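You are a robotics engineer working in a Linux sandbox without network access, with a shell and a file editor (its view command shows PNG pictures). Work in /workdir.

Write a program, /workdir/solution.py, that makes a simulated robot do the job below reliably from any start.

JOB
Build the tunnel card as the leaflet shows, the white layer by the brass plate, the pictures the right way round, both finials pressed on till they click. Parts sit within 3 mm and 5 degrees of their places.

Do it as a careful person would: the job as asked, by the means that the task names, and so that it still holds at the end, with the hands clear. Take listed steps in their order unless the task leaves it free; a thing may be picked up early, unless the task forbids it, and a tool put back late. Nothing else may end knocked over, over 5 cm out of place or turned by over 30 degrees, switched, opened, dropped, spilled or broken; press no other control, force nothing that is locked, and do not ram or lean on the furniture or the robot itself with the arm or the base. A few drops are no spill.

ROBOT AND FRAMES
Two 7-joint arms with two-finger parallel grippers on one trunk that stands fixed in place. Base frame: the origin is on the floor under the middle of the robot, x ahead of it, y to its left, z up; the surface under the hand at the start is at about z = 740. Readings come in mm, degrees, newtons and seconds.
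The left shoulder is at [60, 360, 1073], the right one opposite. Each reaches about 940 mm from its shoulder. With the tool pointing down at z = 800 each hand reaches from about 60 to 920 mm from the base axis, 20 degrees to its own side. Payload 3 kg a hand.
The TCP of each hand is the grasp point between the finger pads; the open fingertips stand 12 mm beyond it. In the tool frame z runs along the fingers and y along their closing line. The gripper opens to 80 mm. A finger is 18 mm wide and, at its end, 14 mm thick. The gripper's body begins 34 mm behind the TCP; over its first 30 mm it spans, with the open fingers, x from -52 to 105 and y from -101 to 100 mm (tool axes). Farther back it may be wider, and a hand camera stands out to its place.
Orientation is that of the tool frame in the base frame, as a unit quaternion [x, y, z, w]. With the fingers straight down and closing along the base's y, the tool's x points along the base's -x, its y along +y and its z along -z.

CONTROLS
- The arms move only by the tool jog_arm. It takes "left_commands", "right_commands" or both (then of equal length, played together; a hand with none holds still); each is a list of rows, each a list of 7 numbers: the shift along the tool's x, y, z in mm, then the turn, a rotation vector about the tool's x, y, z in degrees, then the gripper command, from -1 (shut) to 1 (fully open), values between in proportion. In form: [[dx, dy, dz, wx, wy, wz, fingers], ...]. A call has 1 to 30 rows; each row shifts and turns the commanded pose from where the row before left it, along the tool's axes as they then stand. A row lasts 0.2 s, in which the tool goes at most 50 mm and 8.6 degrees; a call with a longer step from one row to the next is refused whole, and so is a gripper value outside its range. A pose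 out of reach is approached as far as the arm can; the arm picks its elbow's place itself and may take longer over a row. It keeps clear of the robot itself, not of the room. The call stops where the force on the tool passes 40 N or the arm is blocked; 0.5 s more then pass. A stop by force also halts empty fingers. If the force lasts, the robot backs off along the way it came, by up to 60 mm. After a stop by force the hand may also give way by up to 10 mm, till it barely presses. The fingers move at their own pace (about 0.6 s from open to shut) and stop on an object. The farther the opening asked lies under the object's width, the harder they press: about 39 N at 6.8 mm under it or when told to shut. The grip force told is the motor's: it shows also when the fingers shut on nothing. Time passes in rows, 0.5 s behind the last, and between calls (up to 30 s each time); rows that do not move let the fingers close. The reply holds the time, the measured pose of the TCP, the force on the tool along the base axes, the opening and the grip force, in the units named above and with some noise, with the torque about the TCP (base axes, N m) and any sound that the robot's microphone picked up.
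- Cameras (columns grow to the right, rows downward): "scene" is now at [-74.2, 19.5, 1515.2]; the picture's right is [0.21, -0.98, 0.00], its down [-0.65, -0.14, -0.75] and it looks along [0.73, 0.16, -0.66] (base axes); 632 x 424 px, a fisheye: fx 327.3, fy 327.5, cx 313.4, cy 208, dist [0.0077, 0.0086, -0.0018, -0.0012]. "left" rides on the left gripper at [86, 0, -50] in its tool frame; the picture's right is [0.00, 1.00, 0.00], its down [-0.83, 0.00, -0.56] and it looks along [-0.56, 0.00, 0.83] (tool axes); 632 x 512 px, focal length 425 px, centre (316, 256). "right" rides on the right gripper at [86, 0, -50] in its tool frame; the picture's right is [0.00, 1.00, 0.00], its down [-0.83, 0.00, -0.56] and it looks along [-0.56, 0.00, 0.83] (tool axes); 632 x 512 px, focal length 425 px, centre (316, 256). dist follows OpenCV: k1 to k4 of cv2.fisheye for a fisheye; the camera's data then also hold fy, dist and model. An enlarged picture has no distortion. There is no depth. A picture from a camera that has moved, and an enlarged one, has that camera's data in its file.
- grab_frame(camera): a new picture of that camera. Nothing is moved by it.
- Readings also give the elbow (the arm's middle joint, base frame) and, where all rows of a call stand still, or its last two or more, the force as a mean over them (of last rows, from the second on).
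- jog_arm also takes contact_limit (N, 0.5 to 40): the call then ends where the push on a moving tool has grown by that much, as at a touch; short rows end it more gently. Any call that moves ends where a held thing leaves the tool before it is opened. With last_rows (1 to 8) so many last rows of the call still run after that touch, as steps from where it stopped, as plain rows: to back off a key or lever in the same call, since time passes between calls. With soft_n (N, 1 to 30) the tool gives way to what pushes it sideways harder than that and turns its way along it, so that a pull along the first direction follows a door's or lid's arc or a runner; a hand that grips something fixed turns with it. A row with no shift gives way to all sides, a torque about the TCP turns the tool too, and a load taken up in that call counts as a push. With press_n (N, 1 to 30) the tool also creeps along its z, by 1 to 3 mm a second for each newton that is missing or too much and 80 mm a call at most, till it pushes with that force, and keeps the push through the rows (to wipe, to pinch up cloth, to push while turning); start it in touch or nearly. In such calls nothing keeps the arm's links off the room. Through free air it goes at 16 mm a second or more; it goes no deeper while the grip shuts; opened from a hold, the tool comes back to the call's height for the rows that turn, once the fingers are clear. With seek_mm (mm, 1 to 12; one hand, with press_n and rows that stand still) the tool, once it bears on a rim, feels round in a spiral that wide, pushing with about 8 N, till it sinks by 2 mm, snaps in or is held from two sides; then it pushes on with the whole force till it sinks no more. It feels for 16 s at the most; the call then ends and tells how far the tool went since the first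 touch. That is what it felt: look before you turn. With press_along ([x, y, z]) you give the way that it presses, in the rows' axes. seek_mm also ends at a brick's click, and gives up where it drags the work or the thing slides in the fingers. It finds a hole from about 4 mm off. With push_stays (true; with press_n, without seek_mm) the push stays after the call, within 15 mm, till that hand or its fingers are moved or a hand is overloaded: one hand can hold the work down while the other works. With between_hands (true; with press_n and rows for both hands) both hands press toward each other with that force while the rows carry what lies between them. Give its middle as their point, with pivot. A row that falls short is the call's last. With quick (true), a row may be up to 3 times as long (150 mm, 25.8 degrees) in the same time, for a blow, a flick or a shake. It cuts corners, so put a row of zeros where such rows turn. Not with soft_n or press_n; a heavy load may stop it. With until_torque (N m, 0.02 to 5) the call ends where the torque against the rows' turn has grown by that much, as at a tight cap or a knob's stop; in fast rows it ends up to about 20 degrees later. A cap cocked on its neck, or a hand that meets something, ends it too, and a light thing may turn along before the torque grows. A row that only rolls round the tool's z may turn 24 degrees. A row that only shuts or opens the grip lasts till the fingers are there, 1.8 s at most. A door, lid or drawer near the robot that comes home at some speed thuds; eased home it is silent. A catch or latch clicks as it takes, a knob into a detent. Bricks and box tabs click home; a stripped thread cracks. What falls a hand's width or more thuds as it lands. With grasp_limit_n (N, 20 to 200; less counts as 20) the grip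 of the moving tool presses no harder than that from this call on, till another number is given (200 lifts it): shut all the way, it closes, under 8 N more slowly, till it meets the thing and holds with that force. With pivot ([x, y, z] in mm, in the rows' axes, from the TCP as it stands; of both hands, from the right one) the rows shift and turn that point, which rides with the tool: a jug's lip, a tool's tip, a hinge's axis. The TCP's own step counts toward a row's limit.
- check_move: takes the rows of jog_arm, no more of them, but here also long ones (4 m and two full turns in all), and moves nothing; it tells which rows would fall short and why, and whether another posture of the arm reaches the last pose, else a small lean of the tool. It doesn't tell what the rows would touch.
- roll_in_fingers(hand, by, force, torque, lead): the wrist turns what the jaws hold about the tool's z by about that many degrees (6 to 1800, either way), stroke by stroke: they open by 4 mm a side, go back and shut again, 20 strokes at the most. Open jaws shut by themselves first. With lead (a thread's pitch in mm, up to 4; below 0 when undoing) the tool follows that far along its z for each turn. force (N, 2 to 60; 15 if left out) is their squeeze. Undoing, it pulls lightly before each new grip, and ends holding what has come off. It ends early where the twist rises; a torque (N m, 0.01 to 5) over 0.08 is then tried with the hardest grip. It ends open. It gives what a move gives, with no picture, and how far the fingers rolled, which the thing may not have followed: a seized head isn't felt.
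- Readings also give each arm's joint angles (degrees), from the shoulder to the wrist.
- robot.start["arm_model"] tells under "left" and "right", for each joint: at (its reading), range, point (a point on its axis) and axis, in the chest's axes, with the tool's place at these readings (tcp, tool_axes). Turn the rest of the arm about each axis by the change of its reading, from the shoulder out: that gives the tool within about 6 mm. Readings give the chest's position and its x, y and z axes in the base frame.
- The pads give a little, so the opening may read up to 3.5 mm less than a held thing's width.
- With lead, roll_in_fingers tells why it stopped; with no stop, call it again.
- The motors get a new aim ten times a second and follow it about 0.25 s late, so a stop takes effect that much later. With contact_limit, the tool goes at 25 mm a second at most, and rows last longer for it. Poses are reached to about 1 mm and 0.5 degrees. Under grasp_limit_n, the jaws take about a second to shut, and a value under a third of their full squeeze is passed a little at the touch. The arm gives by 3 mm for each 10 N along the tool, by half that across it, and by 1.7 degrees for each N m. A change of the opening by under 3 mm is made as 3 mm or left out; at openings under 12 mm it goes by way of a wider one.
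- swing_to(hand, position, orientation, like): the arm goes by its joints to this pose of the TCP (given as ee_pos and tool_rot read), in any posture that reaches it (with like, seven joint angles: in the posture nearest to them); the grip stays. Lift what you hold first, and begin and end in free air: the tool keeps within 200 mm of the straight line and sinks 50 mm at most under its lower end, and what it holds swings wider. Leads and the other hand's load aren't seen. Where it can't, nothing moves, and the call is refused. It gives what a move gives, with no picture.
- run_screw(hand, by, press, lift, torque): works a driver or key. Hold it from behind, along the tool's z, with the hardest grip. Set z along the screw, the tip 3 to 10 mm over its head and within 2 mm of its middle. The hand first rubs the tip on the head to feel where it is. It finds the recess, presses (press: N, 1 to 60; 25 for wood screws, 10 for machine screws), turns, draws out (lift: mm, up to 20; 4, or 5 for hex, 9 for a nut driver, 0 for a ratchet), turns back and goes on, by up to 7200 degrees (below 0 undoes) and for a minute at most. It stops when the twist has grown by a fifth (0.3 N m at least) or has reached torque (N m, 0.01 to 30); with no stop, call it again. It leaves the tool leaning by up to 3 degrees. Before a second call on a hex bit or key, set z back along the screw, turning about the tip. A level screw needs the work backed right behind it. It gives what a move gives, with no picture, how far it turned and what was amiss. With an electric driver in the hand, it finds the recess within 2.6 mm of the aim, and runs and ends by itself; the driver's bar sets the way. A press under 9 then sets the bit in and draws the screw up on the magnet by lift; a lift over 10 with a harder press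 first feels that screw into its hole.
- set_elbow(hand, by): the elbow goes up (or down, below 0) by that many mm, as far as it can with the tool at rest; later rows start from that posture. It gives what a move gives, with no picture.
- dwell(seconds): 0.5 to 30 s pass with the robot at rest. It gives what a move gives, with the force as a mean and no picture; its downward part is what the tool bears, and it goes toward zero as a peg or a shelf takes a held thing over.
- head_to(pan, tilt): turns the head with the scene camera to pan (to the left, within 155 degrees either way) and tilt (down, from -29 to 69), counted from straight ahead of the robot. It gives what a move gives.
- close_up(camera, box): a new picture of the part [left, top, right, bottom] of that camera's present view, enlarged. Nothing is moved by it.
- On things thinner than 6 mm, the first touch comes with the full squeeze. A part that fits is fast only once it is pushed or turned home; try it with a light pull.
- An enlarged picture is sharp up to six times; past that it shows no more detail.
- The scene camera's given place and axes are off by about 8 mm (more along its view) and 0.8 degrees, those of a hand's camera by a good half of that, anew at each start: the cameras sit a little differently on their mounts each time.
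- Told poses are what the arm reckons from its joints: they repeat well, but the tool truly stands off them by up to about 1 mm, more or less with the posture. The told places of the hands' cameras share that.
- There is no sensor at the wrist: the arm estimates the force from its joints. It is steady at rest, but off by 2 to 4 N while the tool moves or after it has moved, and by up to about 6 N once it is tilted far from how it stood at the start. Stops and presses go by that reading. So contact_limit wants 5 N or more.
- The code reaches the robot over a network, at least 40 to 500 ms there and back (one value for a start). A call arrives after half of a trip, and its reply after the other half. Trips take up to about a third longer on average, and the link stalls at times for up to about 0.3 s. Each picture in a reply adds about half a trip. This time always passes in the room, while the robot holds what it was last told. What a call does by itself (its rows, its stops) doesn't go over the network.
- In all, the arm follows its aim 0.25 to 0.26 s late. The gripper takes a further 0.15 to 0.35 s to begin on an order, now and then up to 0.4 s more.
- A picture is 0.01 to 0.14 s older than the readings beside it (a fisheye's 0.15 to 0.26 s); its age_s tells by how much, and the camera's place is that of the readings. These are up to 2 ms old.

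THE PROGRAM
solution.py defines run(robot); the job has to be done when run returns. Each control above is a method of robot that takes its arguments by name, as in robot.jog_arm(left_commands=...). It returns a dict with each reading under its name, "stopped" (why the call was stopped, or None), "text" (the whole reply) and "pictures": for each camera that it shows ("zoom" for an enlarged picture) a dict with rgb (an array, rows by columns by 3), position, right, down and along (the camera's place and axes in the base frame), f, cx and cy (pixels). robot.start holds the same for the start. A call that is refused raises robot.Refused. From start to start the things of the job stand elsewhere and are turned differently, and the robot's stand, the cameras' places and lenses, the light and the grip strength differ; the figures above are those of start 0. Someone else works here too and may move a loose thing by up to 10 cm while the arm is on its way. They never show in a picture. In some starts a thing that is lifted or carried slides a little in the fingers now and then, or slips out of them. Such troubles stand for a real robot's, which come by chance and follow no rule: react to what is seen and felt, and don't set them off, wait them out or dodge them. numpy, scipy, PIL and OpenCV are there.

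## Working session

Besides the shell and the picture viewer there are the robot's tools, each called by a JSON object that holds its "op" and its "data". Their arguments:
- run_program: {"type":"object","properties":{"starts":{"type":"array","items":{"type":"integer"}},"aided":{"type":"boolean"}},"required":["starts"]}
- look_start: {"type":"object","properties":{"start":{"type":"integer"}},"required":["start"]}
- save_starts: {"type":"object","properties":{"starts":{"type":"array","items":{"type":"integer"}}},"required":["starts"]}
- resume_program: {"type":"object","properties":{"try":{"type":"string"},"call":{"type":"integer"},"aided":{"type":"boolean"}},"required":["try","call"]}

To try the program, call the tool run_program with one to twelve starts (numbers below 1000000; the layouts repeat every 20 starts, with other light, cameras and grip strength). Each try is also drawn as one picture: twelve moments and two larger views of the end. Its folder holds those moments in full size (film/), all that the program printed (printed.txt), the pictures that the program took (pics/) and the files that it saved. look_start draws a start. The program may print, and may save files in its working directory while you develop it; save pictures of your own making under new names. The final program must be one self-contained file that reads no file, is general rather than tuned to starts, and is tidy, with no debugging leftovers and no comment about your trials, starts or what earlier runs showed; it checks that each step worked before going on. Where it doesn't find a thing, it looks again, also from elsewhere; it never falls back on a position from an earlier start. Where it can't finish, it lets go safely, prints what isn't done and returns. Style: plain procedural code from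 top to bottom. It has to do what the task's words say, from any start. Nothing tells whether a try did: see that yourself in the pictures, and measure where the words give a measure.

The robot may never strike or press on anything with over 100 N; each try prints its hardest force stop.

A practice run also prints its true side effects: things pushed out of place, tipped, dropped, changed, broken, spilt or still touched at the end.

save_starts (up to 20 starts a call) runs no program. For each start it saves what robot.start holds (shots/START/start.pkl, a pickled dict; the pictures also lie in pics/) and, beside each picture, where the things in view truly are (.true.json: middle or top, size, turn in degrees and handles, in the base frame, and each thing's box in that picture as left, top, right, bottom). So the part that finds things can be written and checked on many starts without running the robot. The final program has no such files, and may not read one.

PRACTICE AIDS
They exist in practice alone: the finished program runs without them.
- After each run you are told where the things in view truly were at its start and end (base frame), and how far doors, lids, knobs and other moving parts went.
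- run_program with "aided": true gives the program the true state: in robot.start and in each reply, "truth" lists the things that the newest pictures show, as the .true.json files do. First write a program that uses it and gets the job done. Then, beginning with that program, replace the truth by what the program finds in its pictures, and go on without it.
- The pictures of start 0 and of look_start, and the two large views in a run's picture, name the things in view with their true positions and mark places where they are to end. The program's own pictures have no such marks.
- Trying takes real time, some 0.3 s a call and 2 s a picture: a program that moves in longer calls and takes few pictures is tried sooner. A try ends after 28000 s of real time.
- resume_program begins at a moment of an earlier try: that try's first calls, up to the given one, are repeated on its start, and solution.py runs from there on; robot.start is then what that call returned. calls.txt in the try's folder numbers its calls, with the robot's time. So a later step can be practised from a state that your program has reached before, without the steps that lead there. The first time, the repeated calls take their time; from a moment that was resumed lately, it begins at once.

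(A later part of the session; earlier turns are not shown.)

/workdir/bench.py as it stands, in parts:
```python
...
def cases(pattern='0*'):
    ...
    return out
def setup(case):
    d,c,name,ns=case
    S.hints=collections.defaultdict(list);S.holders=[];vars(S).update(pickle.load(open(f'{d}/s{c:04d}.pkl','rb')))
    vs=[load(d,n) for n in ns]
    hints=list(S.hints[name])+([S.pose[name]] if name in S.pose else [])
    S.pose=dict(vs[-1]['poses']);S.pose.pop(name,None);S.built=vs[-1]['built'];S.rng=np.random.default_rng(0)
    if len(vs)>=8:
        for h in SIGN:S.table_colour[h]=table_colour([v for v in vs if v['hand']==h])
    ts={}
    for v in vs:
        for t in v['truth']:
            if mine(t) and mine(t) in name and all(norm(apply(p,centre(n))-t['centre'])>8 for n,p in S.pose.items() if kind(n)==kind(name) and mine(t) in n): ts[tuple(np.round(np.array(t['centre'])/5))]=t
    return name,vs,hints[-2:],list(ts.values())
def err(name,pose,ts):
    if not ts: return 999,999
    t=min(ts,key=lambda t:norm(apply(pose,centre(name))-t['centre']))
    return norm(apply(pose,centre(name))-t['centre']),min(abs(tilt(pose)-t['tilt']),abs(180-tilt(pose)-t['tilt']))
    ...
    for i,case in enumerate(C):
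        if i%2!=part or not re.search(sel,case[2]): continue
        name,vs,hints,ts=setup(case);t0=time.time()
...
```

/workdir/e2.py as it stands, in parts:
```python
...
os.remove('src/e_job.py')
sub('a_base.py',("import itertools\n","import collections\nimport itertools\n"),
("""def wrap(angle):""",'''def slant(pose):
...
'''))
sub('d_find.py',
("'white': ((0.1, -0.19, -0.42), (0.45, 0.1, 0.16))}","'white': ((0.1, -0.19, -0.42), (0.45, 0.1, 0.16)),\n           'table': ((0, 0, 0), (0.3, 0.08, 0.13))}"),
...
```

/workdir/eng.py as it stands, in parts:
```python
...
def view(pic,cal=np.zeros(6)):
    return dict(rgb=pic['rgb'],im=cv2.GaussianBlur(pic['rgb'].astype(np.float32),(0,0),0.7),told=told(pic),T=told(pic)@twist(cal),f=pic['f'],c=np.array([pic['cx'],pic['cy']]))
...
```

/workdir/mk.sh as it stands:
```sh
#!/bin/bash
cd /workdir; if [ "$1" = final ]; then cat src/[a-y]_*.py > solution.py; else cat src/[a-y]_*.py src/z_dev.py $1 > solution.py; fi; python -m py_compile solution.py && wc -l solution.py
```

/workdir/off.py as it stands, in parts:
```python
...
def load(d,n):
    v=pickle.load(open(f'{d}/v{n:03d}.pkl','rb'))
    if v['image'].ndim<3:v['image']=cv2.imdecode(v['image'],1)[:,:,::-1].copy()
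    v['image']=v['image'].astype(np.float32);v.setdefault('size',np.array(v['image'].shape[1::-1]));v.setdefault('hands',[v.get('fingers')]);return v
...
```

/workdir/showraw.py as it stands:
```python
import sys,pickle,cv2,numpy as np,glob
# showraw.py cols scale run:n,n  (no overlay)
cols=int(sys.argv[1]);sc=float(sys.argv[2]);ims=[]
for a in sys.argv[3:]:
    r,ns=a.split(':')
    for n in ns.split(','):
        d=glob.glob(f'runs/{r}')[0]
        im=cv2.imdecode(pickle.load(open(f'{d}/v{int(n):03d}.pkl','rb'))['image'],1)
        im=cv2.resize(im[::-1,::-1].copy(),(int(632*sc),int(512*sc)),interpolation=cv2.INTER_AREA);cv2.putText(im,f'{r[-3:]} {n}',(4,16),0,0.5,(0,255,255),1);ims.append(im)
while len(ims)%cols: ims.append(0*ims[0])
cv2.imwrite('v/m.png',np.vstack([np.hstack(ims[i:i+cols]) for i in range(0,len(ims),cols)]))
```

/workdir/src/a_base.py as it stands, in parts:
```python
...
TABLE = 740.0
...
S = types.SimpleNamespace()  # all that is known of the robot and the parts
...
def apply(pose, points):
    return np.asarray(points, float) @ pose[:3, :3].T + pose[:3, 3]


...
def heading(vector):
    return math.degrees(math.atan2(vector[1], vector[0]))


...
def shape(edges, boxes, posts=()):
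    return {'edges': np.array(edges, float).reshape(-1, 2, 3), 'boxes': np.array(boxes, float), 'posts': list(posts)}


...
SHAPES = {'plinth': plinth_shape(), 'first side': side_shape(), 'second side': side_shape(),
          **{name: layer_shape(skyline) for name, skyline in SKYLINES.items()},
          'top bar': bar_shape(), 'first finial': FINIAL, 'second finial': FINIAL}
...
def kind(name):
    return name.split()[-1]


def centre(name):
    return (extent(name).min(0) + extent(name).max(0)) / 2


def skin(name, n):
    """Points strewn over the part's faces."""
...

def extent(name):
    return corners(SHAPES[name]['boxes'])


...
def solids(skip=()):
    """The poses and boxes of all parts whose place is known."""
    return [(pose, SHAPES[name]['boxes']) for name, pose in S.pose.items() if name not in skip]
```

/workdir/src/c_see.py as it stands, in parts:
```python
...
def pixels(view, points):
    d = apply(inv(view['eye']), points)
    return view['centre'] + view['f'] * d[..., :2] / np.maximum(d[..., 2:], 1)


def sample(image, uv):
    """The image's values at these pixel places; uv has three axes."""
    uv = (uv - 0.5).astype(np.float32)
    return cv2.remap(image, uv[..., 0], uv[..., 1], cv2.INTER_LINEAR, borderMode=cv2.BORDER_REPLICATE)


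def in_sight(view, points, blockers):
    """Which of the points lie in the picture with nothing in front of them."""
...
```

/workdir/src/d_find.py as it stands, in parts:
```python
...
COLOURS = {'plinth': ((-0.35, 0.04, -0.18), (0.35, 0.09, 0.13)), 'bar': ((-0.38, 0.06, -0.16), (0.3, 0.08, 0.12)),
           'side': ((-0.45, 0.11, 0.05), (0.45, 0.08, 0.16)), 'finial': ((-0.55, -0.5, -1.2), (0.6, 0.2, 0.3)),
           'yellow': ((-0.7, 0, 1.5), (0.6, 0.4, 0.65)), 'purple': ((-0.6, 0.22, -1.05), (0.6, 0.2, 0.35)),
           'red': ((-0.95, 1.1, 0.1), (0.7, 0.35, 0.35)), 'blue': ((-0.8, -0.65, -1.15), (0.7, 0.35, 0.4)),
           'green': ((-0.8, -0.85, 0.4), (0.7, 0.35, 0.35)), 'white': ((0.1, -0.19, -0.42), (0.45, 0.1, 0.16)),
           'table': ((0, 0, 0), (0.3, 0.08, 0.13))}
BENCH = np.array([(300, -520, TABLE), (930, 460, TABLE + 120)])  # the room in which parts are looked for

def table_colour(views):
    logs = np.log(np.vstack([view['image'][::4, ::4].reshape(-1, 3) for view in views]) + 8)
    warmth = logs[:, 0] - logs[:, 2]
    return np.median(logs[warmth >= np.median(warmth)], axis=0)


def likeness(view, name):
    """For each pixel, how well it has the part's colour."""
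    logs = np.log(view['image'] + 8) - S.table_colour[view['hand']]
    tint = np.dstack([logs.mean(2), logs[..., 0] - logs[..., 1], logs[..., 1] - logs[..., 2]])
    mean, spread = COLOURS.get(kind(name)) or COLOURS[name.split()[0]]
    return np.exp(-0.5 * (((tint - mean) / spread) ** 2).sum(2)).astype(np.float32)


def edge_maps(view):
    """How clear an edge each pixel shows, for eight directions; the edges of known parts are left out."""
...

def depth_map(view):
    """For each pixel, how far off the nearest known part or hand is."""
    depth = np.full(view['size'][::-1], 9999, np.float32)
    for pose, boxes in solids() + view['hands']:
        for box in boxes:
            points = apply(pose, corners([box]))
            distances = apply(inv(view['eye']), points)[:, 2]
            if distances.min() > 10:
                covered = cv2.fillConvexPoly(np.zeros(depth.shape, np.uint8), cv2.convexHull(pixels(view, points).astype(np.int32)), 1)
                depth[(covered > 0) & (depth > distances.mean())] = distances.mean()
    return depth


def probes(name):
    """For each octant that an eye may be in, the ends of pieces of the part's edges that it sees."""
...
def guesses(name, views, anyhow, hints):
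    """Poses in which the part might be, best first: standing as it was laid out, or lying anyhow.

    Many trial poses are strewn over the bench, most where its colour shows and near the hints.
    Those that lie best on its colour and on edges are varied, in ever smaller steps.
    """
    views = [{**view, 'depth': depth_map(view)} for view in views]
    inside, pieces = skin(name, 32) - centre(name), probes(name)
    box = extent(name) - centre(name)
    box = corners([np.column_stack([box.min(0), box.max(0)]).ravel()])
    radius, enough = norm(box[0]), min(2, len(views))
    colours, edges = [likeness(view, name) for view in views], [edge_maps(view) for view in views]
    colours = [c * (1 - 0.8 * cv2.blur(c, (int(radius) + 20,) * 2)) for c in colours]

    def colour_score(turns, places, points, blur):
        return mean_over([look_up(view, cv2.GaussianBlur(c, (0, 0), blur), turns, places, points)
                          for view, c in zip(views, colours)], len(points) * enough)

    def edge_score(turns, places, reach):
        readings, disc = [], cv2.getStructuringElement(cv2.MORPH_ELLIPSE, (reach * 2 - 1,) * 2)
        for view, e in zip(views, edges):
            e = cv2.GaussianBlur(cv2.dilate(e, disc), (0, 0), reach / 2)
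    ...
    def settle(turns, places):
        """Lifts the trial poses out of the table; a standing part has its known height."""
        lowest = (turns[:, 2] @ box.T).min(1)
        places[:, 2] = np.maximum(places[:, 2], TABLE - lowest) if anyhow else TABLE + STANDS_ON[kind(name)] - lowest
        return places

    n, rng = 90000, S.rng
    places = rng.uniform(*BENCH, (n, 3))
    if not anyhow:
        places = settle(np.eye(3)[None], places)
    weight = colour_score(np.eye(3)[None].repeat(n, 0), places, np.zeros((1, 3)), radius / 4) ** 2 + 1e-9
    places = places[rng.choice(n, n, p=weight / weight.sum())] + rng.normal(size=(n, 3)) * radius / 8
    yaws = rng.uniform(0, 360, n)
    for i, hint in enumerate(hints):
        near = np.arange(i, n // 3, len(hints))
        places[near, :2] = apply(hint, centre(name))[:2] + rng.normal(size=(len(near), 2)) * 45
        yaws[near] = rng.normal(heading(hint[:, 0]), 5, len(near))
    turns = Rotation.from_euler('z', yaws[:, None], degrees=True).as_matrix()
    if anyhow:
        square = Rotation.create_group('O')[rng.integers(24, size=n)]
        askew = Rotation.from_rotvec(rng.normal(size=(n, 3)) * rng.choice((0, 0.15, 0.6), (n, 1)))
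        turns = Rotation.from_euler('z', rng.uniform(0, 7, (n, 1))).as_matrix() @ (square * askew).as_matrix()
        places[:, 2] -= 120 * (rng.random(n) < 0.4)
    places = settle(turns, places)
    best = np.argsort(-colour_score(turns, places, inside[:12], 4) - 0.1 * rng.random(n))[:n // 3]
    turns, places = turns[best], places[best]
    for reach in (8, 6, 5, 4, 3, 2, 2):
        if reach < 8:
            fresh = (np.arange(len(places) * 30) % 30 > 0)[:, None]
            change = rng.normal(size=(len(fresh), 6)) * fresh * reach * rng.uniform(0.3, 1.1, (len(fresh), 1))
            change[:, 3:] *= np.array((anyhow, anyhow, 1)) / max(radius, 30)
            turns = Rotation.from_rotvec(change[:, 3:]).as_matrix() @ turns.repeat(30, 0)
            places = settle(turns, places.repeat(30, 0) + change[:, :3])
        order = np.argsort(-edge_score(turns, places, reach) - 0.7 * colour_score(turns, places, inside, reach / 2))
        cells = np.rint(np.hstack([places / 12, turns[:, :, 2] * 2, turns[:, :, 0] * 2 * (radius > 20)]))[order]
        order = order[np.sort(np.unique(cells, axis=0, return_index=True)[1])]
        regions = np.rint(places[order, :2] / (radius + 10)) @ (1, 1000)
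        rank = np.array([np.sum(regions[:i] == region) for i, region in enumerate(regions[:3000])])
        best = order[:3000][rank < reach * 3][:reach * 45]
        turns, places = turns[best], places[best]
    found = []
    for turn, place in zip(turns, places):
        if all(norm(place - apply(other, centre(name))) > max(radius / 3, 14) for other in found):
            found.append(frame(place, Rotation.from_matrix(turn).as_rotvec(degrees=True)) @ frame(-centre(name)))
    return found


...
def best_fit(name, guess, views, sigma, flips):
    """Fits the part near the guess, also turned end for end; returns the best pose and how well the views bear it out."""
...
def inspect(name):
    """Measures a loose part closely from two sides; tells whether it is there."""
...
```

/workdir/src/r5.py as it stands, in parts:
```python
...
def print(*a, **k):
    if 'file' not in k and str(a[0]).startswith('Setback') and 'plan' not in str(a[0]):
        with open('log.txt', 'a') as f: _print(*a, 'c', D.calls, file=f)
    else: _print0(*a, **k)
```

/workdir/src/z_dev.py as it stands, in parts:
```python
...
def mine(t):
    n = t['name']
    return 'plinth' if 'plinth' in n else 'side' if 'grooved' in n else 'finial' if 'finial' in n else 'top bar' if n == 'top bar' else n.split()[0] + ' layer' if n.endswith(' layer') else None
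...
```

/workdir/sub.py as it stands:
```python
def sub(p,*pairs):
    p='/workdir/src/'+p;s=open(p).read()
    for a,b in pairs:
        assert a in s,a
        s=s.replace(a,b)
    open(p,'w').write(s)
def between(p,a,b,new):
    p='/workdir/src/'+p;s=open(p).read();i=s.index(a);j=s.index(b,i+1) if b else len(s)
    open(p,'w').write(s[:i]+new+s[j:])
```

View /workdir/v/m.png

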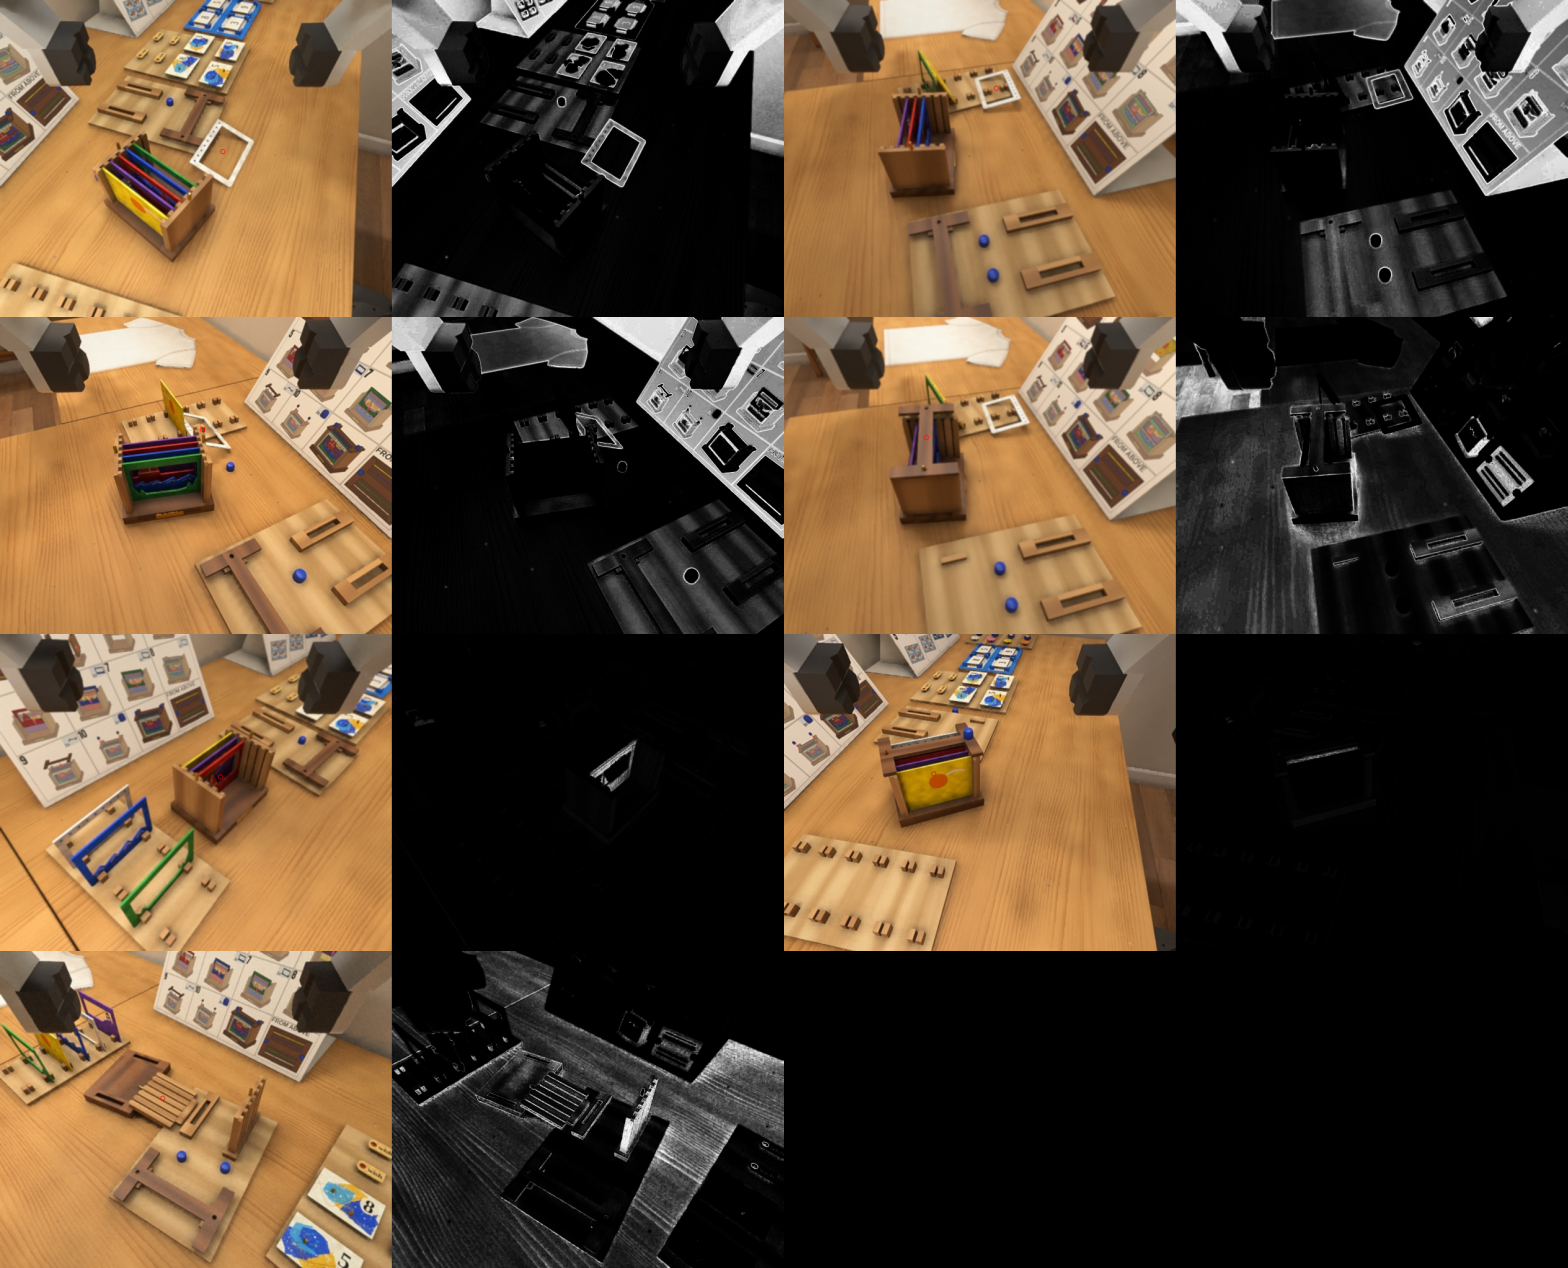

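```bash
cd /workdir; cat > t25.py <<'E'
from bench import *
C=cases('0*');part=int(sys.argv[1]);B=s.BENCH.copy();out={}
for i in [0,1,8,9,10,11,12,13,14,15,16,17,21,23,29,30,38,39,40,43,45,46,47,51,52,55,56,57,58,60,61,62,63,27,33][part::2]:
    name,vs,hints,ts=setup(C[i]);t=min(ts,key=lambda t:min([norm(h[:2,3]-t['centre'][:2]) for h in hints]+[999]))
    s.BENCH[:]=[np.array(t['centre'])-3,np.array(t['centre'])+3]
    if 'white' in name:s.COLOURS['white']=((0.3,-0.25,-0.6),(0.45,0.14,0.25))
    G=[g for g in guesses(name,vs,True,[]) if norm(apply(g,centre(name))-t['centre'])<15][:2]
    if not G: print(i,name,'none');continue
    pose,r=max((best_fit(name,g,vs,(3,3,3,3,3,3),[(0,0,180),(180,0,0),(0,180,0)]) for g in G),key=lambda o:o[1])
    pts=apply(pose,skin(name,300));T=[]
    for v in vs:
        seen=in_sight(v,pts,[(pose,SHAPES[name]['boxes']),*solids()])
        if seen.sum()>20:
            l=np.log(sample(v['image'],pixels(v,pts)[None])[0,seen]+8)-S.table_colour[v['hand']];T.append(np.c_[l.mean(1),l[:,0]-l[:,1],l[:,1]-l[:,2]])
    T=np.vstack(T);m,sp=COLOURS.get(kind(name)) or COLOURS[name.split()[0]]
    print(name[:12].ljust(12),i,f'{r:.2f}',np.round(err(name,pose,[t])),t['tilt'],np.median(T,0),np.percentile(T,75,0)-np.percentile(T,25,0),'like %.2f'%np.exp(-.5*(((T-m)/sp)**2).sum(1)).mean(),flush=True)
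E
export OMP_NUM_THREADS=1 OPENBLAS_NUM_THREADS=1; (timeout 570 python t25.py 0 > v/b0.txt 2>&1 & timeout 570 python t25.py 1 > v/b1.txt 2>&1; wait); cat v/b0.txt v/b1.txt | sort
```

```text
blue layer   23 0.73 [1. 0.] 90 [-0.45 -0.38 -1.07] [0.81 0.6  0.58] like 0.46
blue layer   46 0.89 [2. 1.] 65 [-0.19 -0.7  -1.29] [0.17 0.5  0.36] like 0.45
first finial 27 0.69 [ 2. 73.] 90 [-0.41 -0.55 -1.28] [0.38 0.27 0.16] like 0.59
first finial 33 0.68 [ 2. 79.] 90 [-0.38 -0.53 -1.26] [0.45 0.24 0.17] like 0.59
first side   12 0.88 [2. 0.] 83 [-0.34  0.01 -0.08] [0.54 0.06 0.1 ] like 0.32
first side   16 0.89 [3. 1.] 96 [-0.45  0.02 -0.04] [0.64 0.1  0.16] like 0.38
green layer  14 0.69 [3. 0.] 0 [-0.52 -0.66  0.18] [0.79 0.58 0.41] like 0.48
green layer  55 0.88 [1. 1.] 92 [-0.33 -1.02  0.19] [0.35 0.45 0.09] like 0.49
green layer  56 0.85 [1. 0.] 122 [-0.51 -0.89  0.22] [0.28 0.53 0.13] like 0.53
green layer  58 0.90 [1. 0.] 105 [-0.26 -0.93  0.17] [0.19 0.45 0.09] like 0.44
green layer  61 0.88 [1. 0.] 19 [-0.48 -0.78  0.17] [0.48 0.43 0.19] like 0.51
green layer  8 0.72 [2. 0.] 0 [-0.45 -0.61  0.16] [0.7  0.42 0.33] like 0.48
purple layer 29 0.87 [1. 0.] 90 [-0.36  0.17 -1.07] [0.44 0.13 0.36] like 0.61
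purple layer 52 0.83 [1. 0.] 90 [-0.25  0.12 -1.07] [0.32 0.08 0.39] like 0.58
red layer    11 0.75 [1. 0.] 90 [-0.25  0.54 -0.15] [0.28 0.57 0.17] like 0.18
red layer    13 0.62 [2. 3.] 0 [-0.62  0.75 -0.1 ] [0.9  0.69 0.3 ] like 0.41
red layer    38 0.87 [1. 0.] 90 [-0.68  0.83 -0.17] [0.43 0.37 0.16] like 0.42
second finia 15 0.89 [3. 6.] 0 [-0.37 -0.49 -1.22] [0.57 0.19 0.16] like 0.64
second finia 9 0.90 [2. 3.] 0 [-0.4  -0.46 -1.21] [0.57 0.19 0.15] like 0.65
second side  0 0.88 [3. 1.] 0 [-0.36  0.06  0.  ] [0.68 0.13 0.15] like 0.43
second side  17 0.79 [3. 0.] 110 [-0.32  0.01 -0.06] [0.55 0.1  0.16] like 0.33
top bar      1 0.77 [3. 1.] 0 [-0.43  0.04 -0.17] [0.37 0.07 0.11] like 0.52
top bar      10 0.91 [1. 0.] 5 [-0.35  0.01 -0.22] [0.55 0.09 0.15] like 0.31
top bar      43 0.92 [1. 0.] 6 [-0.37  0.05 -0.19] [0.59 0.14 0.21] like 0.36
top bar      57 0.88 [2. 0.] 0 [-0.44  0.03 -0.17] [0.51 0.09 0.17] like 0.42
top bar      63 0.96 [1. 1.] 12 [-0.36  0.04 -0.18] [0.56 0.09 0.24] like 0.36
white layer  30 0.86 [2. 0.] 73 [ 0.37 -0.27 -0.44] [0.36 0.11 0.11] like 0.62
white layer  40 0.97 [2. 1.] 79 [ 0.48 -0.27 -0.44] [0.27 0.07 0.08] like 0.65
white layer  47 0.76 [1. 1.] 105 [ 0.38 -0.25 -0.44] [0.5  0.13 0.14] like 0.54
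white layer  62 0.81 [0. 0.] 63 [ 0.26 -0.21 -0.38] [1.05 0.27 1.63] like 0.42
yellow layer 21 0.96 [1. 0.] 90 [-0.22 -0.05  0.6 ] [1.12 0.23 1.2 ] like 0.36
yellow layer 39 0.68 [3. 3.] 32 [-0.36 -0.15  0.45] [0.5  0.68 0.54] like 0.23
yellow layer 45 0.89 [2. 0.] 73 [-0.14 -0.13  0.62] [0.93 0.2  0.86] like 0.36
yellow layer 51 0.88 [1. 1.] 16 [-0.21 -0.09  0.62] [0.31 0.14 0.74] like 0.36
yellow layer 60 0.85 [1. 1.] 33 [-0.1  -0.2   0.51] [0.39 0.14 1.2 ] like 0.24
```

```bash
cd /workdir; python - <<'E'
from sub import *
sub('d_find.py',
("""'side': ((-0.45, 0.11, 0.05), (0.45, 0.08, 0.16))""","""'side': ((-0.42, 0.09, 0.02), (0.45, 0.09, 0.16))"""),
("""'yellow': ((-0.7, 0, 1.5), (0.6, 0.4, 0.65))""","""'yellow': ((-0.6, -0.05, 1.4), (0.6, 0.35, 0.65))"""),
("""'red': ((-0.95, 1.1, 0.1), (0.7, 0.35, 0.35))""","""'red': ((-0.85, 1, 0.05), (0.7, 0.37, 0.35))"""),
("""'white': ((0.1, -0.19, -0.42), (0.45, 0.1, 0.16))""","""'white': ((0.2, -0.22, -0.42), (0.45, 0.11, 0.16))"""),
("""def depth_map(view):""",'''def novelty(view, earlier):
    """For each pixel, 1 where it shows something that an earlier view from the same place did not, else a little."""
    grid = np.dstack(np.meshgrid(*map(np.arange, view['size']))) + 0.5
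    points = apply(view['eye'], 450 * np.dstack([(grid - view['centre']) / view['f'], np.ones(grid.shape[:2])]))
    now, then = np.log(view['image'] + 20), np.log(sample(earlier['image'], pixels(earlier, points)) + 20)
    now -= np.median(now - then, axis=(0, 1))
    excess = np.maximum(now - cv2.dilate(then, np.ones((5, 5))), cv2.erode(then, np.ones((5, 5))) - now).max(2)
    return 0.2 + 0.8 * cv2.dilate(np.float32(cv2.blur(excess, (3, 3)) > 0.08), np.ones((11, 11)))


def depth_map(view):'''),
("""    colours, edges = [likeness(view, name) for view in views], [edge_maps(view) for view in views]
    colours = [c * (1 - 0.8 * cv2.blur(c, (int(radius) + 20,) * 2)) for c in colours]
""","""    colours = [likeness(view, name) for view in views]
    colours = [c * (1 - 0.8 * cv2.blur(c, (int(radius) + 20,) * 2)) * view.get('new', 1) for view, c in zip(views, colours)]
    edges = [edge_maps(view) * np.atleast_3d(np.float32(view.get('new', 1))) for view in views]
"""),
)
between('d_find.py',"    yaws = rng.uniform(0, 360, n)","    places = settle(turns, places)\n    best",
"""    yaws, upright = rng.uniform(0, 360, n), np.zeros(n, bool)
    for i, hint in enumerate(hints):
        near = np.arange(i, n // 3, len(hints))
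        places[near, :2] = apply(hint, centre(name))[:2] + rng.normal(size=(len(near), 2)) * rng.choice((20, 50), (len(near), 1))
        near = near[::1 + anyhow]
        yaws[near], upright[near] = rng.normal(heading(hint[:, 0]), 5, len(near)), True
    turns = Rotation.from_euler('z', yaws[:, None], degrees=True).as_matrix()
    if anyhow:
        square = Rotation.create_group('O').as_matrix()[rng.integers(24, size=n)]
        askew = Rotation.from_rotvec(rng.normal(size=(n, 3)) * rng.choice((0, 0.15, 0.6), (n, 1))).as_matrix()
        turns = turns @ np.where(upright[:, None, None], np.eye(3), square) @ askew
        places[:, 2] -= 120 * (rng.random(n) < 0.4)
""")
sub('d_find.py',("""        best = order[:3000][rank < reach * 3][:reach * 45]""","""        best = order[np.sort(np.argsort(rank // (reach * 3), kind='stable')[:reach * 45])]"""),
("""(930, 460, TABLE + 120)""","""(930, 460, TABLE + 130)"""))
s=open('bench.py').read()
s=s.replace("    ts={}\n","""    if os.environ.get('NEW') and len(vs)==8:
        for k,v in enumerate(vs):
            o=load(d,k+1) if os.path.exists(f'{d}/v001.pkl') and not re.search('01[5679]_|020_',d) else None
            if o:
                o['eye']=o['told']@inv(v['told'])@v['eye']
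                v['new']=rough_novelty(v,o)
    ts={}
""").replace("def setup(","""def rough_novelty(view,earlier):
    grid = np.dstack(np.meshgrid(*map(np.arange, view['size']))) + 0.5
    rays=np.dstack([(grid - view['centre']) / view['f'], np.ones(grid.shape[:2])])@view['eye'][:3,:3].T;e=view['eye'][:3,3]
    t=(745-e[2])/np.minimum(rays[...,2],-.05);n=np.array((-1,0,.45));t2=((np.array((S.back+50,0,740))-e)@n)/np.minimum(rays@n,-.01)
    uv=pixels(earlier,e+rays*np.minimum(t,t2)[...,None]);ins=((uv>0)&(uv<view['size'])).all(2)
    now, then = np.log(view['image'] + 20), np.log(sample(earlier['image'],uv) + 20)
    now -= np.median(now - then, axis=(0, 1));K=np.ones((9,9))
    excess = np.maximum(now - cv2.dilate(then, K), cv2.erode(then, K) - now).max(2)*ins
    return 0.2 + 0.8 * cv2.dilate(np.float32(cv2.blur(excess, (3, 3)) > 0.08), np.ones((11, 11)))
def setup(""")
s=s.replace("if i%2!=part or","if 2<=i<=7 or i==22 or i%2!=part or")
open('bench.py','w').write(s)
E
./mk.sh final; export OMP_NUM_THREADS=1 OPENBLAS_NUM_THREADS=1; (timeout 570 python bench.py '0*' 0 > v/b0.txt 2>&1 & timeout 570 python bench.py '0*' 1 > v/b1.txt 2>&1; wait); cat v/b0.txt v/b1.txt | sort -n | grep -v ' OK '; cat v/b0.txt v/b1.txt | grep -c ' OK '
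```

```text
1427 solution.py
16 018_start102 52 first sid MISS 0.72(412,44) 0.67(387,3) 0.63(409,22) 12s
17 018_start102 154 second si MISS 0.75(312,13) 0.72(297,9) 0.71(322,26) 12s
23 021_start108 284 blue laye r1  0.79(807,3) 0.73(1,0) 0.68(797,2) 18s
27 021_start108 533 first fin r2  0.83(473,51) 0.72(484,42) 0.67(1,88) 10s
30 021_start109 324 white lay MISS 0.79(325,28) 0.79(487,12) 0.71(330,28) 11s
31 021_start109 370 white lay MISS 0.97(524,28) 0.85(470,27) 0.81(452,23) 11s
32 021_start109 415 white lay MISS 0.93(562,20) 0.85(538,15) 0.76(502,9) 10s
35 021_start109 576 first fin r1  0.78(341,82) 0.69(2,85) 0.60(396,18) 11s
39 021_start111 109 yellow la MISS 0.48(607,26) 0.45(48,9) 0.39(57,15) 12s
40 021_start111 334 white lay MISS 0.80(276,50) 0.63(694,4) 0.63(726,33) 12s
41 021_start111 380 white lay MISS 0.71(749,43) 0.70(717,39) 0.66(685,5) 11s
42 021_start111 411 white lay MISS 0.75(705,4) 0.74(750,41) 0.62(694,39) 10s
47 021_start112 360 white lay MISS 0.83(119,31) 0.82(253,22) 0.79(223,12) 12s
48 021_start112 396 white lay MISS 0.86(202,15) 0.81(151,10) 0.78(222,16) 12s
60 021_start115 106 yellow la MISS 0.75(37,14) 0.70(40,43) 0.61(51,25) 12s
62 021_start115 405 white lay MISS 0.79(324,43) 0.76(260,21) 0.72(198,25) 12s
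41
```

```bash
cd /workdir; python - <<'E'
from sub import *
sub('a_base.py',("""def extent(name):""",'''def halo(name, n):
    """Points just beside a flat part, in its plane."""
    boxes, size = SHAPES[name]['boxes'], np.ptp(extent(name), axis=0)
    points = centre(name) + np.random.default_rng(0).uniform(-0.5, 0.5, (20 * n, 3)) * (size + 24) * (size > size.min())
    gap = norm(np.maximum(0, np.maximum(boxes[:, 0::2] - points[:, None], points[:, None] - boxes[:, 1::2])), axis=2).min(1)
    return points[abs(gap - size.min() / 2 - 5) < 2][:n]


def extent(name):'''))
sub('d_find.py',
("""    inside, pieces = skin(name, 32) - centre(name), probes(name)""","""    inside, outside, pieces = skin(name, 32) - centre(name), halo(name, 24) - centre(name), probes(name)"""),
("""        order = np.argsort(-edge_score(turns, places, reach) - 0.7 * colour_score(turns, places, inside, reach / 2))
""","""        score = edge_score(turns, places, reach) + 0.9 * colour_score(turns, places, inside, reach / 2)
        order = np.argsort(0.7 * colour_score(turns, places, outside, reach / 2) - score)
"""))
E
./mk.sh final; python -c "
from off import *
for n in SHAPES: print(n,len(halo(n,24)),end='; ')"
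export OMP_NUM_THREADS=1 OPENBLAS_NUM_THREADS=1; (timeout 570 python bench.py '0*' 0 'side|white|yellow|bar'> v/b0.txt 2>&1 & timeout 570 python bench.py '0*' 1 'side|white|yellow|bar' > v/b1.txt 2>&1; wait); cat v/b0.txt v/b1.txt | sort -n | grep -v ' OK '; cat v/b0.txt v/b1.txt | grep -c ' OK ';  export NEW=1; (timeout 570 python bench.py '0*' 0 'side|white|yellow|bar'> v/b0.txt 2>&1 & timeout 570 python bench.py '0*' 1 'side|white|yellow|bar' > v/b1.txt 2>&1; wait); cat v/b0.txt v/b1.txt | sort -n | grep -v ' OK '; cat v/b0.txt v/b1.txt | grep -c ' OK '
```

```text
1436 solution.py
plinth 1; first side 24; second side 24; yellow layer 24; purple layer 24; red layer 24; blue layer 24; green layer 24; white layer 24; top bar 24; first finial 24; second finial 24; 16 018_start102 52 first sid MISS 0.84(466,45) 0.76(414,44) 0.58(238,57) 12s
17 018_start102 154 second si r3  0.85(384,9) 0.78(308,15) 0.77(340,10) 14s
30 021_start109 324 white lay r1  0.87(517,27) 0.86(2,0) 0.77(478,14) 11s
31 021_start109 370 white lay r1  0.88(521,27) 0.86(2,1) 0.85(467,25) 13s
39 021_start111 109 yellow la MISS 0.45(738,37) 0.38(602,25) 0.37(617,25) 12s
47 021_start112 360 white lay r1  0.77(118,31) 0.77(2,1) 0.76(327,41) 13s
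48 021_start112 396 white lay MISS 0.81(152,24) 0.73(330,39) 0.72(637,36) 12s
62 021_start115 405 white lay MISS 0.72(325,23) 0.70(336,20) 0.67(250,14) 13s
16
1 /014_start41 292 top bar MISS 0.69(629,85) 0.69(646,85) 0.59(388,87) 12s
39 021_start111 109 yellow la MISS 0.56(36,4) 0.39(64,57) 0.39(51,15) 13s
60 021_start115 106 yellow la MISS 0.71(37,57) 0.65(49,14) 0.55(28,4) 13s
21
```

```bash
cd /workdir; cat > bench2.py <<'E'
# offline benchmark of inspect
from off import *
import re,os
def icases(pattern):
    out=[]
    for d in sorted(glob.glob('/workdir/runs/'+pattern)):
        if not os.path.exists(d+'/log.txt'): continue
        last=None;trouble=False
        for l in open(d+'/log.txt'):
            m=re.match(r'\s+v(\[\d+, \d+\]) ',l)
            if m:last=eval(m.group(1))
            if l.startswith('Setback') and 'plan' not in l: trouble=True
            if re.match(r'\s+put ',l): trouble=False
            m=re.match(r'\s+inspect \((.*?)\) -> (\w+)',l)
            if m: out.append((d,m.group(1),last,m.group(2),trouble))
    return out
def isetup(c):
    d,name,ns,res,_=c;vs=[load(d,n) for n in ns];S.pose=dict(vs[0]['poses']);S.table_colour=vs[0]['table_colour'];S.held={'left':None,'right':None};S.built=vs[0]['built']
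    s.look_round=lambda *a:vs;s.nearer_hand=lambda n:'left'
    return name,vs,[t for v in vs for t in v['truth'] if mine(t) and mine(t) in name]
from bench import err
if __name__=='__main__':
    for i,c in enumerate(icases(sys.argv[1])):
        if i%2!=int(sys.argv[2]) or not re.search(sys.argv[3],c[1]) or not (c[4] or 'white' in c[1] or 'yel' in c[1]):continue
        name,vs,ts=isetup(c);e0=err(name,S.pose[name],ts);R=[];bf=s.best_fit
        def spy(*a):
            o=bf(*a);R.append(o);return o
        s.best_fit=spy;ok=inspect(name);s.best_fit=bf
        pose,r=max(R,key=lambda o:o[1]) if not ok else (S.pose[name],max(o[1] for o in R));e=err(name,pose,ts)
        on,be=[0],[0]
        for v in vs:
            L=likeness(v,name)
            for pts,acc in ((skin(name,200),on),(halo(name,100),be)):
                pts=apply(pose,pts);acc+=list(sample(L,pixels(v,pts)[None])[0,in_sight(v,pts,[(pose,SHAPES[name]['boxes']),*solids(skip=[name])])])
        good=e[0]<5 and e[1]<12
        print(i,c[0][-12:],name[:9],c[2],'TP' if ok and good else 'FP' if ok else 'FN' if e0[0]<15 else 'TN',f'{r:.2f} on {np.mean(on):.2f} be {np.mean(be):.2f} e0',np.round(e0),np.round(e),flush=True)
E
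export OMP_NUM_THREADS=1 OPENBLAS_NUM_THREADS=1; (timeout 570 python bench2.py '0[12][81]*' 0 . > v/b0.txt 2>&1 & timeout 570 python bench2.py '0[12][81]*' 1 . > v/b1.txt 2>&1; wait); cat v/b0.txt v/b1.txt | sort -n > v/b.txt; for k in TP TN FP FN; do grep -c " $k " v/b.txt; done; grep -E ' FP | FN ' v/b.txt; grep ' TP ' v/b.txt | awk '{k=$3; r=$(NF>0?0:0)} {for(i=1;i<=NF;i++) if($i=="on") print $3,$(i-1),$(i+1),$(i+3),$(i+1)-$(i+3)}' | sort -k5,5g | head -14;  grep ' TP ' v/b.txt | awk '{for(i=1;i<=NF;i++) if($i=="on") print $1,$3,$(i-1)}' | sort -k3,3g | head -12 | tr '\n' ';'; echo; grep ' TN ' v/b.txt | awk '{for(i=1;i<=NF;i++) if($i=="on") print $1,$3,$(i-1)}' | sort -k3,3gr | head -12 | tr '\n' ';'
```

```text
107
85
13
10
139 021_start108 first fin [199, 200] FN 0.84 on 0.27 be 0.26 e0 [1. 0.] [2. 2.]
140 021_start108 first fin [201, 202] FN 0.81 on 0.28 be 0.25 e0 [ 2. 20.] [1. 2.]
141 021_start108 first fin [203, 204] FP 0.77 on 0.40 be 0.00 e0 [139.  50.] [140.  30.]
145 021_start108 first fin [228, 229] FN 0.55 on 0.68 be 0.29 e0 [ 3. 90.] [ 3. 64.]
146 021_start108 first fin [230, 231] FN 0.54 on 0.57 be 0.29 e0 [ 3. 86.] [ 2. 79.]
167 021_start109 white lay [160, 161] FP 0.72 on 0.30 be 0.21 e0 [476.  26.] [488.  32.]
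169 021_start109 white lay [173, 174] FP 0.65 on 0.12 be 0.00 e0 [558.  21.] [565.  32.]
173 021_start109 first fin [200, 201] FN 0.54 on 0.63 be 0.18 e0 [ 2. 82.] [ 4. 90.]
175 021_start109 first fin [204, 205] FN 0.58 on 0.61 be 0.06 e0 [ 2. 90.] [ 3. 90.]
176 021_start109 first fin [217, 218] FN 0.57 on 0.61 be 0.03 e0 [ 2. 82.] [ 2. 90.]
177 021_start109 first fin [219, 220] FN 0.62 on 0.50 be 0.01 e0 [ 2. 90.] [ 3. 81.]
180 021_start109 first fin [233, 234] FN 0.54 on 0.56 be 0.21 e0 [ 1. 72.] [ 3. 80.]
181 021_start109 first fin [235, 236] FN 0.56 on 0.50 be 0.32 e0 [ 2. 90.] [ 4. 90.]
219 021_start111 white lay [135, 136] FP 0.63 on 0.30 be 0.32 e0 [708.   3.] [703.   8.]
220 021_start111 white lay [148, 149] FP 0.67 on 0.23 be 0.29 e0 [749.  43.] [740.  35.]
225 021_start111 white lay [167, 168] FP 0.75 on 0.21 be 0.01 e0 [188.  41.] [189.  37.]
245 021_start112 white lay [150, 151] FP 0.70 on 0.85 be 0.84 e0 [301.  13.] [299.  10.]
250 021_start112 white lay [169, 170] FP 0.69 on 0.47 be 0.50 e0 [331.  47.] [328.  45.]
251 021_start112 white lay [175, 176] FP 0.65 on 0.56 be 0.31 e0 [332.  44.] [327.  46.]
252 021_start112 white lay [178, 179] FP 0.63 on 0.48 be 0.36 e0 [327.  45.] [332.  42.]
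326 021_start115 white lay [159, 160] FP 0.63 on 0.66 be 0.44 e0 [329.  32.] [332.  33.]
327 021_start115 white lay [165, 166] FP 0.66 on 0.68 be 0.45 e0 [333.  33.] [335.  32.]
328 021_start115 white lay [168, 169] FP 0.68 on 0.51 be 0.47 e0 [338.  33.] [337.  38.]
blue 0.90 0.37 0.45 -0.08
first 0.87 0.32 0.31 0.01
first 0.83 0.42 0.35 0.07
blue 0.81 0.52 0.41 0.11
first 0.80 0.28 0.17 0.11
white 0.92 0.31 0.20 0.11
first 0.81 0.29 0.16 0.13
first 0.82 0.22 0.09 0.13
second 0.83 0.33 0.19 0.14
first 0.82 0.25 0.10 0.15
white 0.94 0.37 0.22 0.15
first 0.79 0.25 0.09 0.16
white 0.88 0.27 0.11 0.16
first 0.73 0.27 0.10 0.17
207 purple 0.64;24 second 0.67;131 blue 0.69;256 first 0.73;212 green 0.74;120 yellow 0.76;128 blue 0.76;109 yellow 0.79;205 yellow 0.79;206 yellow 0.79;259 first 0.79;284 green 0.79;
277 purple 0.72;179 first 0.68;75 second 0.67;163 white 0.65;76 second 0.63;174 first 0.62;221 white 0.61;246 white 0.59;286 green 0.59;144 first 0.58;166 white 0.58;216 white 0.58;
```

```bash
cd /workdir; python showraw.py 4 0.6 021_start108:199,200,203,204,228,229 021_start109:200,201; python vw.py 021_start108:480:500 | cut -c1-170 | head -12
```

```text
== 021_start108
take (first finial) c 489
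 (left ([5.9 1.6 -17.3 56.7 7.5 -155.7] 16 28 23.33) 0)
stopped in row 25 (left hand): the force on the to
Setback: the left arm stopped: stopped in row 25 (left hand): the forc
v[186, 187, 188] top 0.96 vs [0.1 0.1 -0.] tilt 0/0 yaw -89/-89
v[189, 190] fir 0.83 vs [0.2 -0.8 1.3] tilt 178/180 yaw 0/-131 False
```

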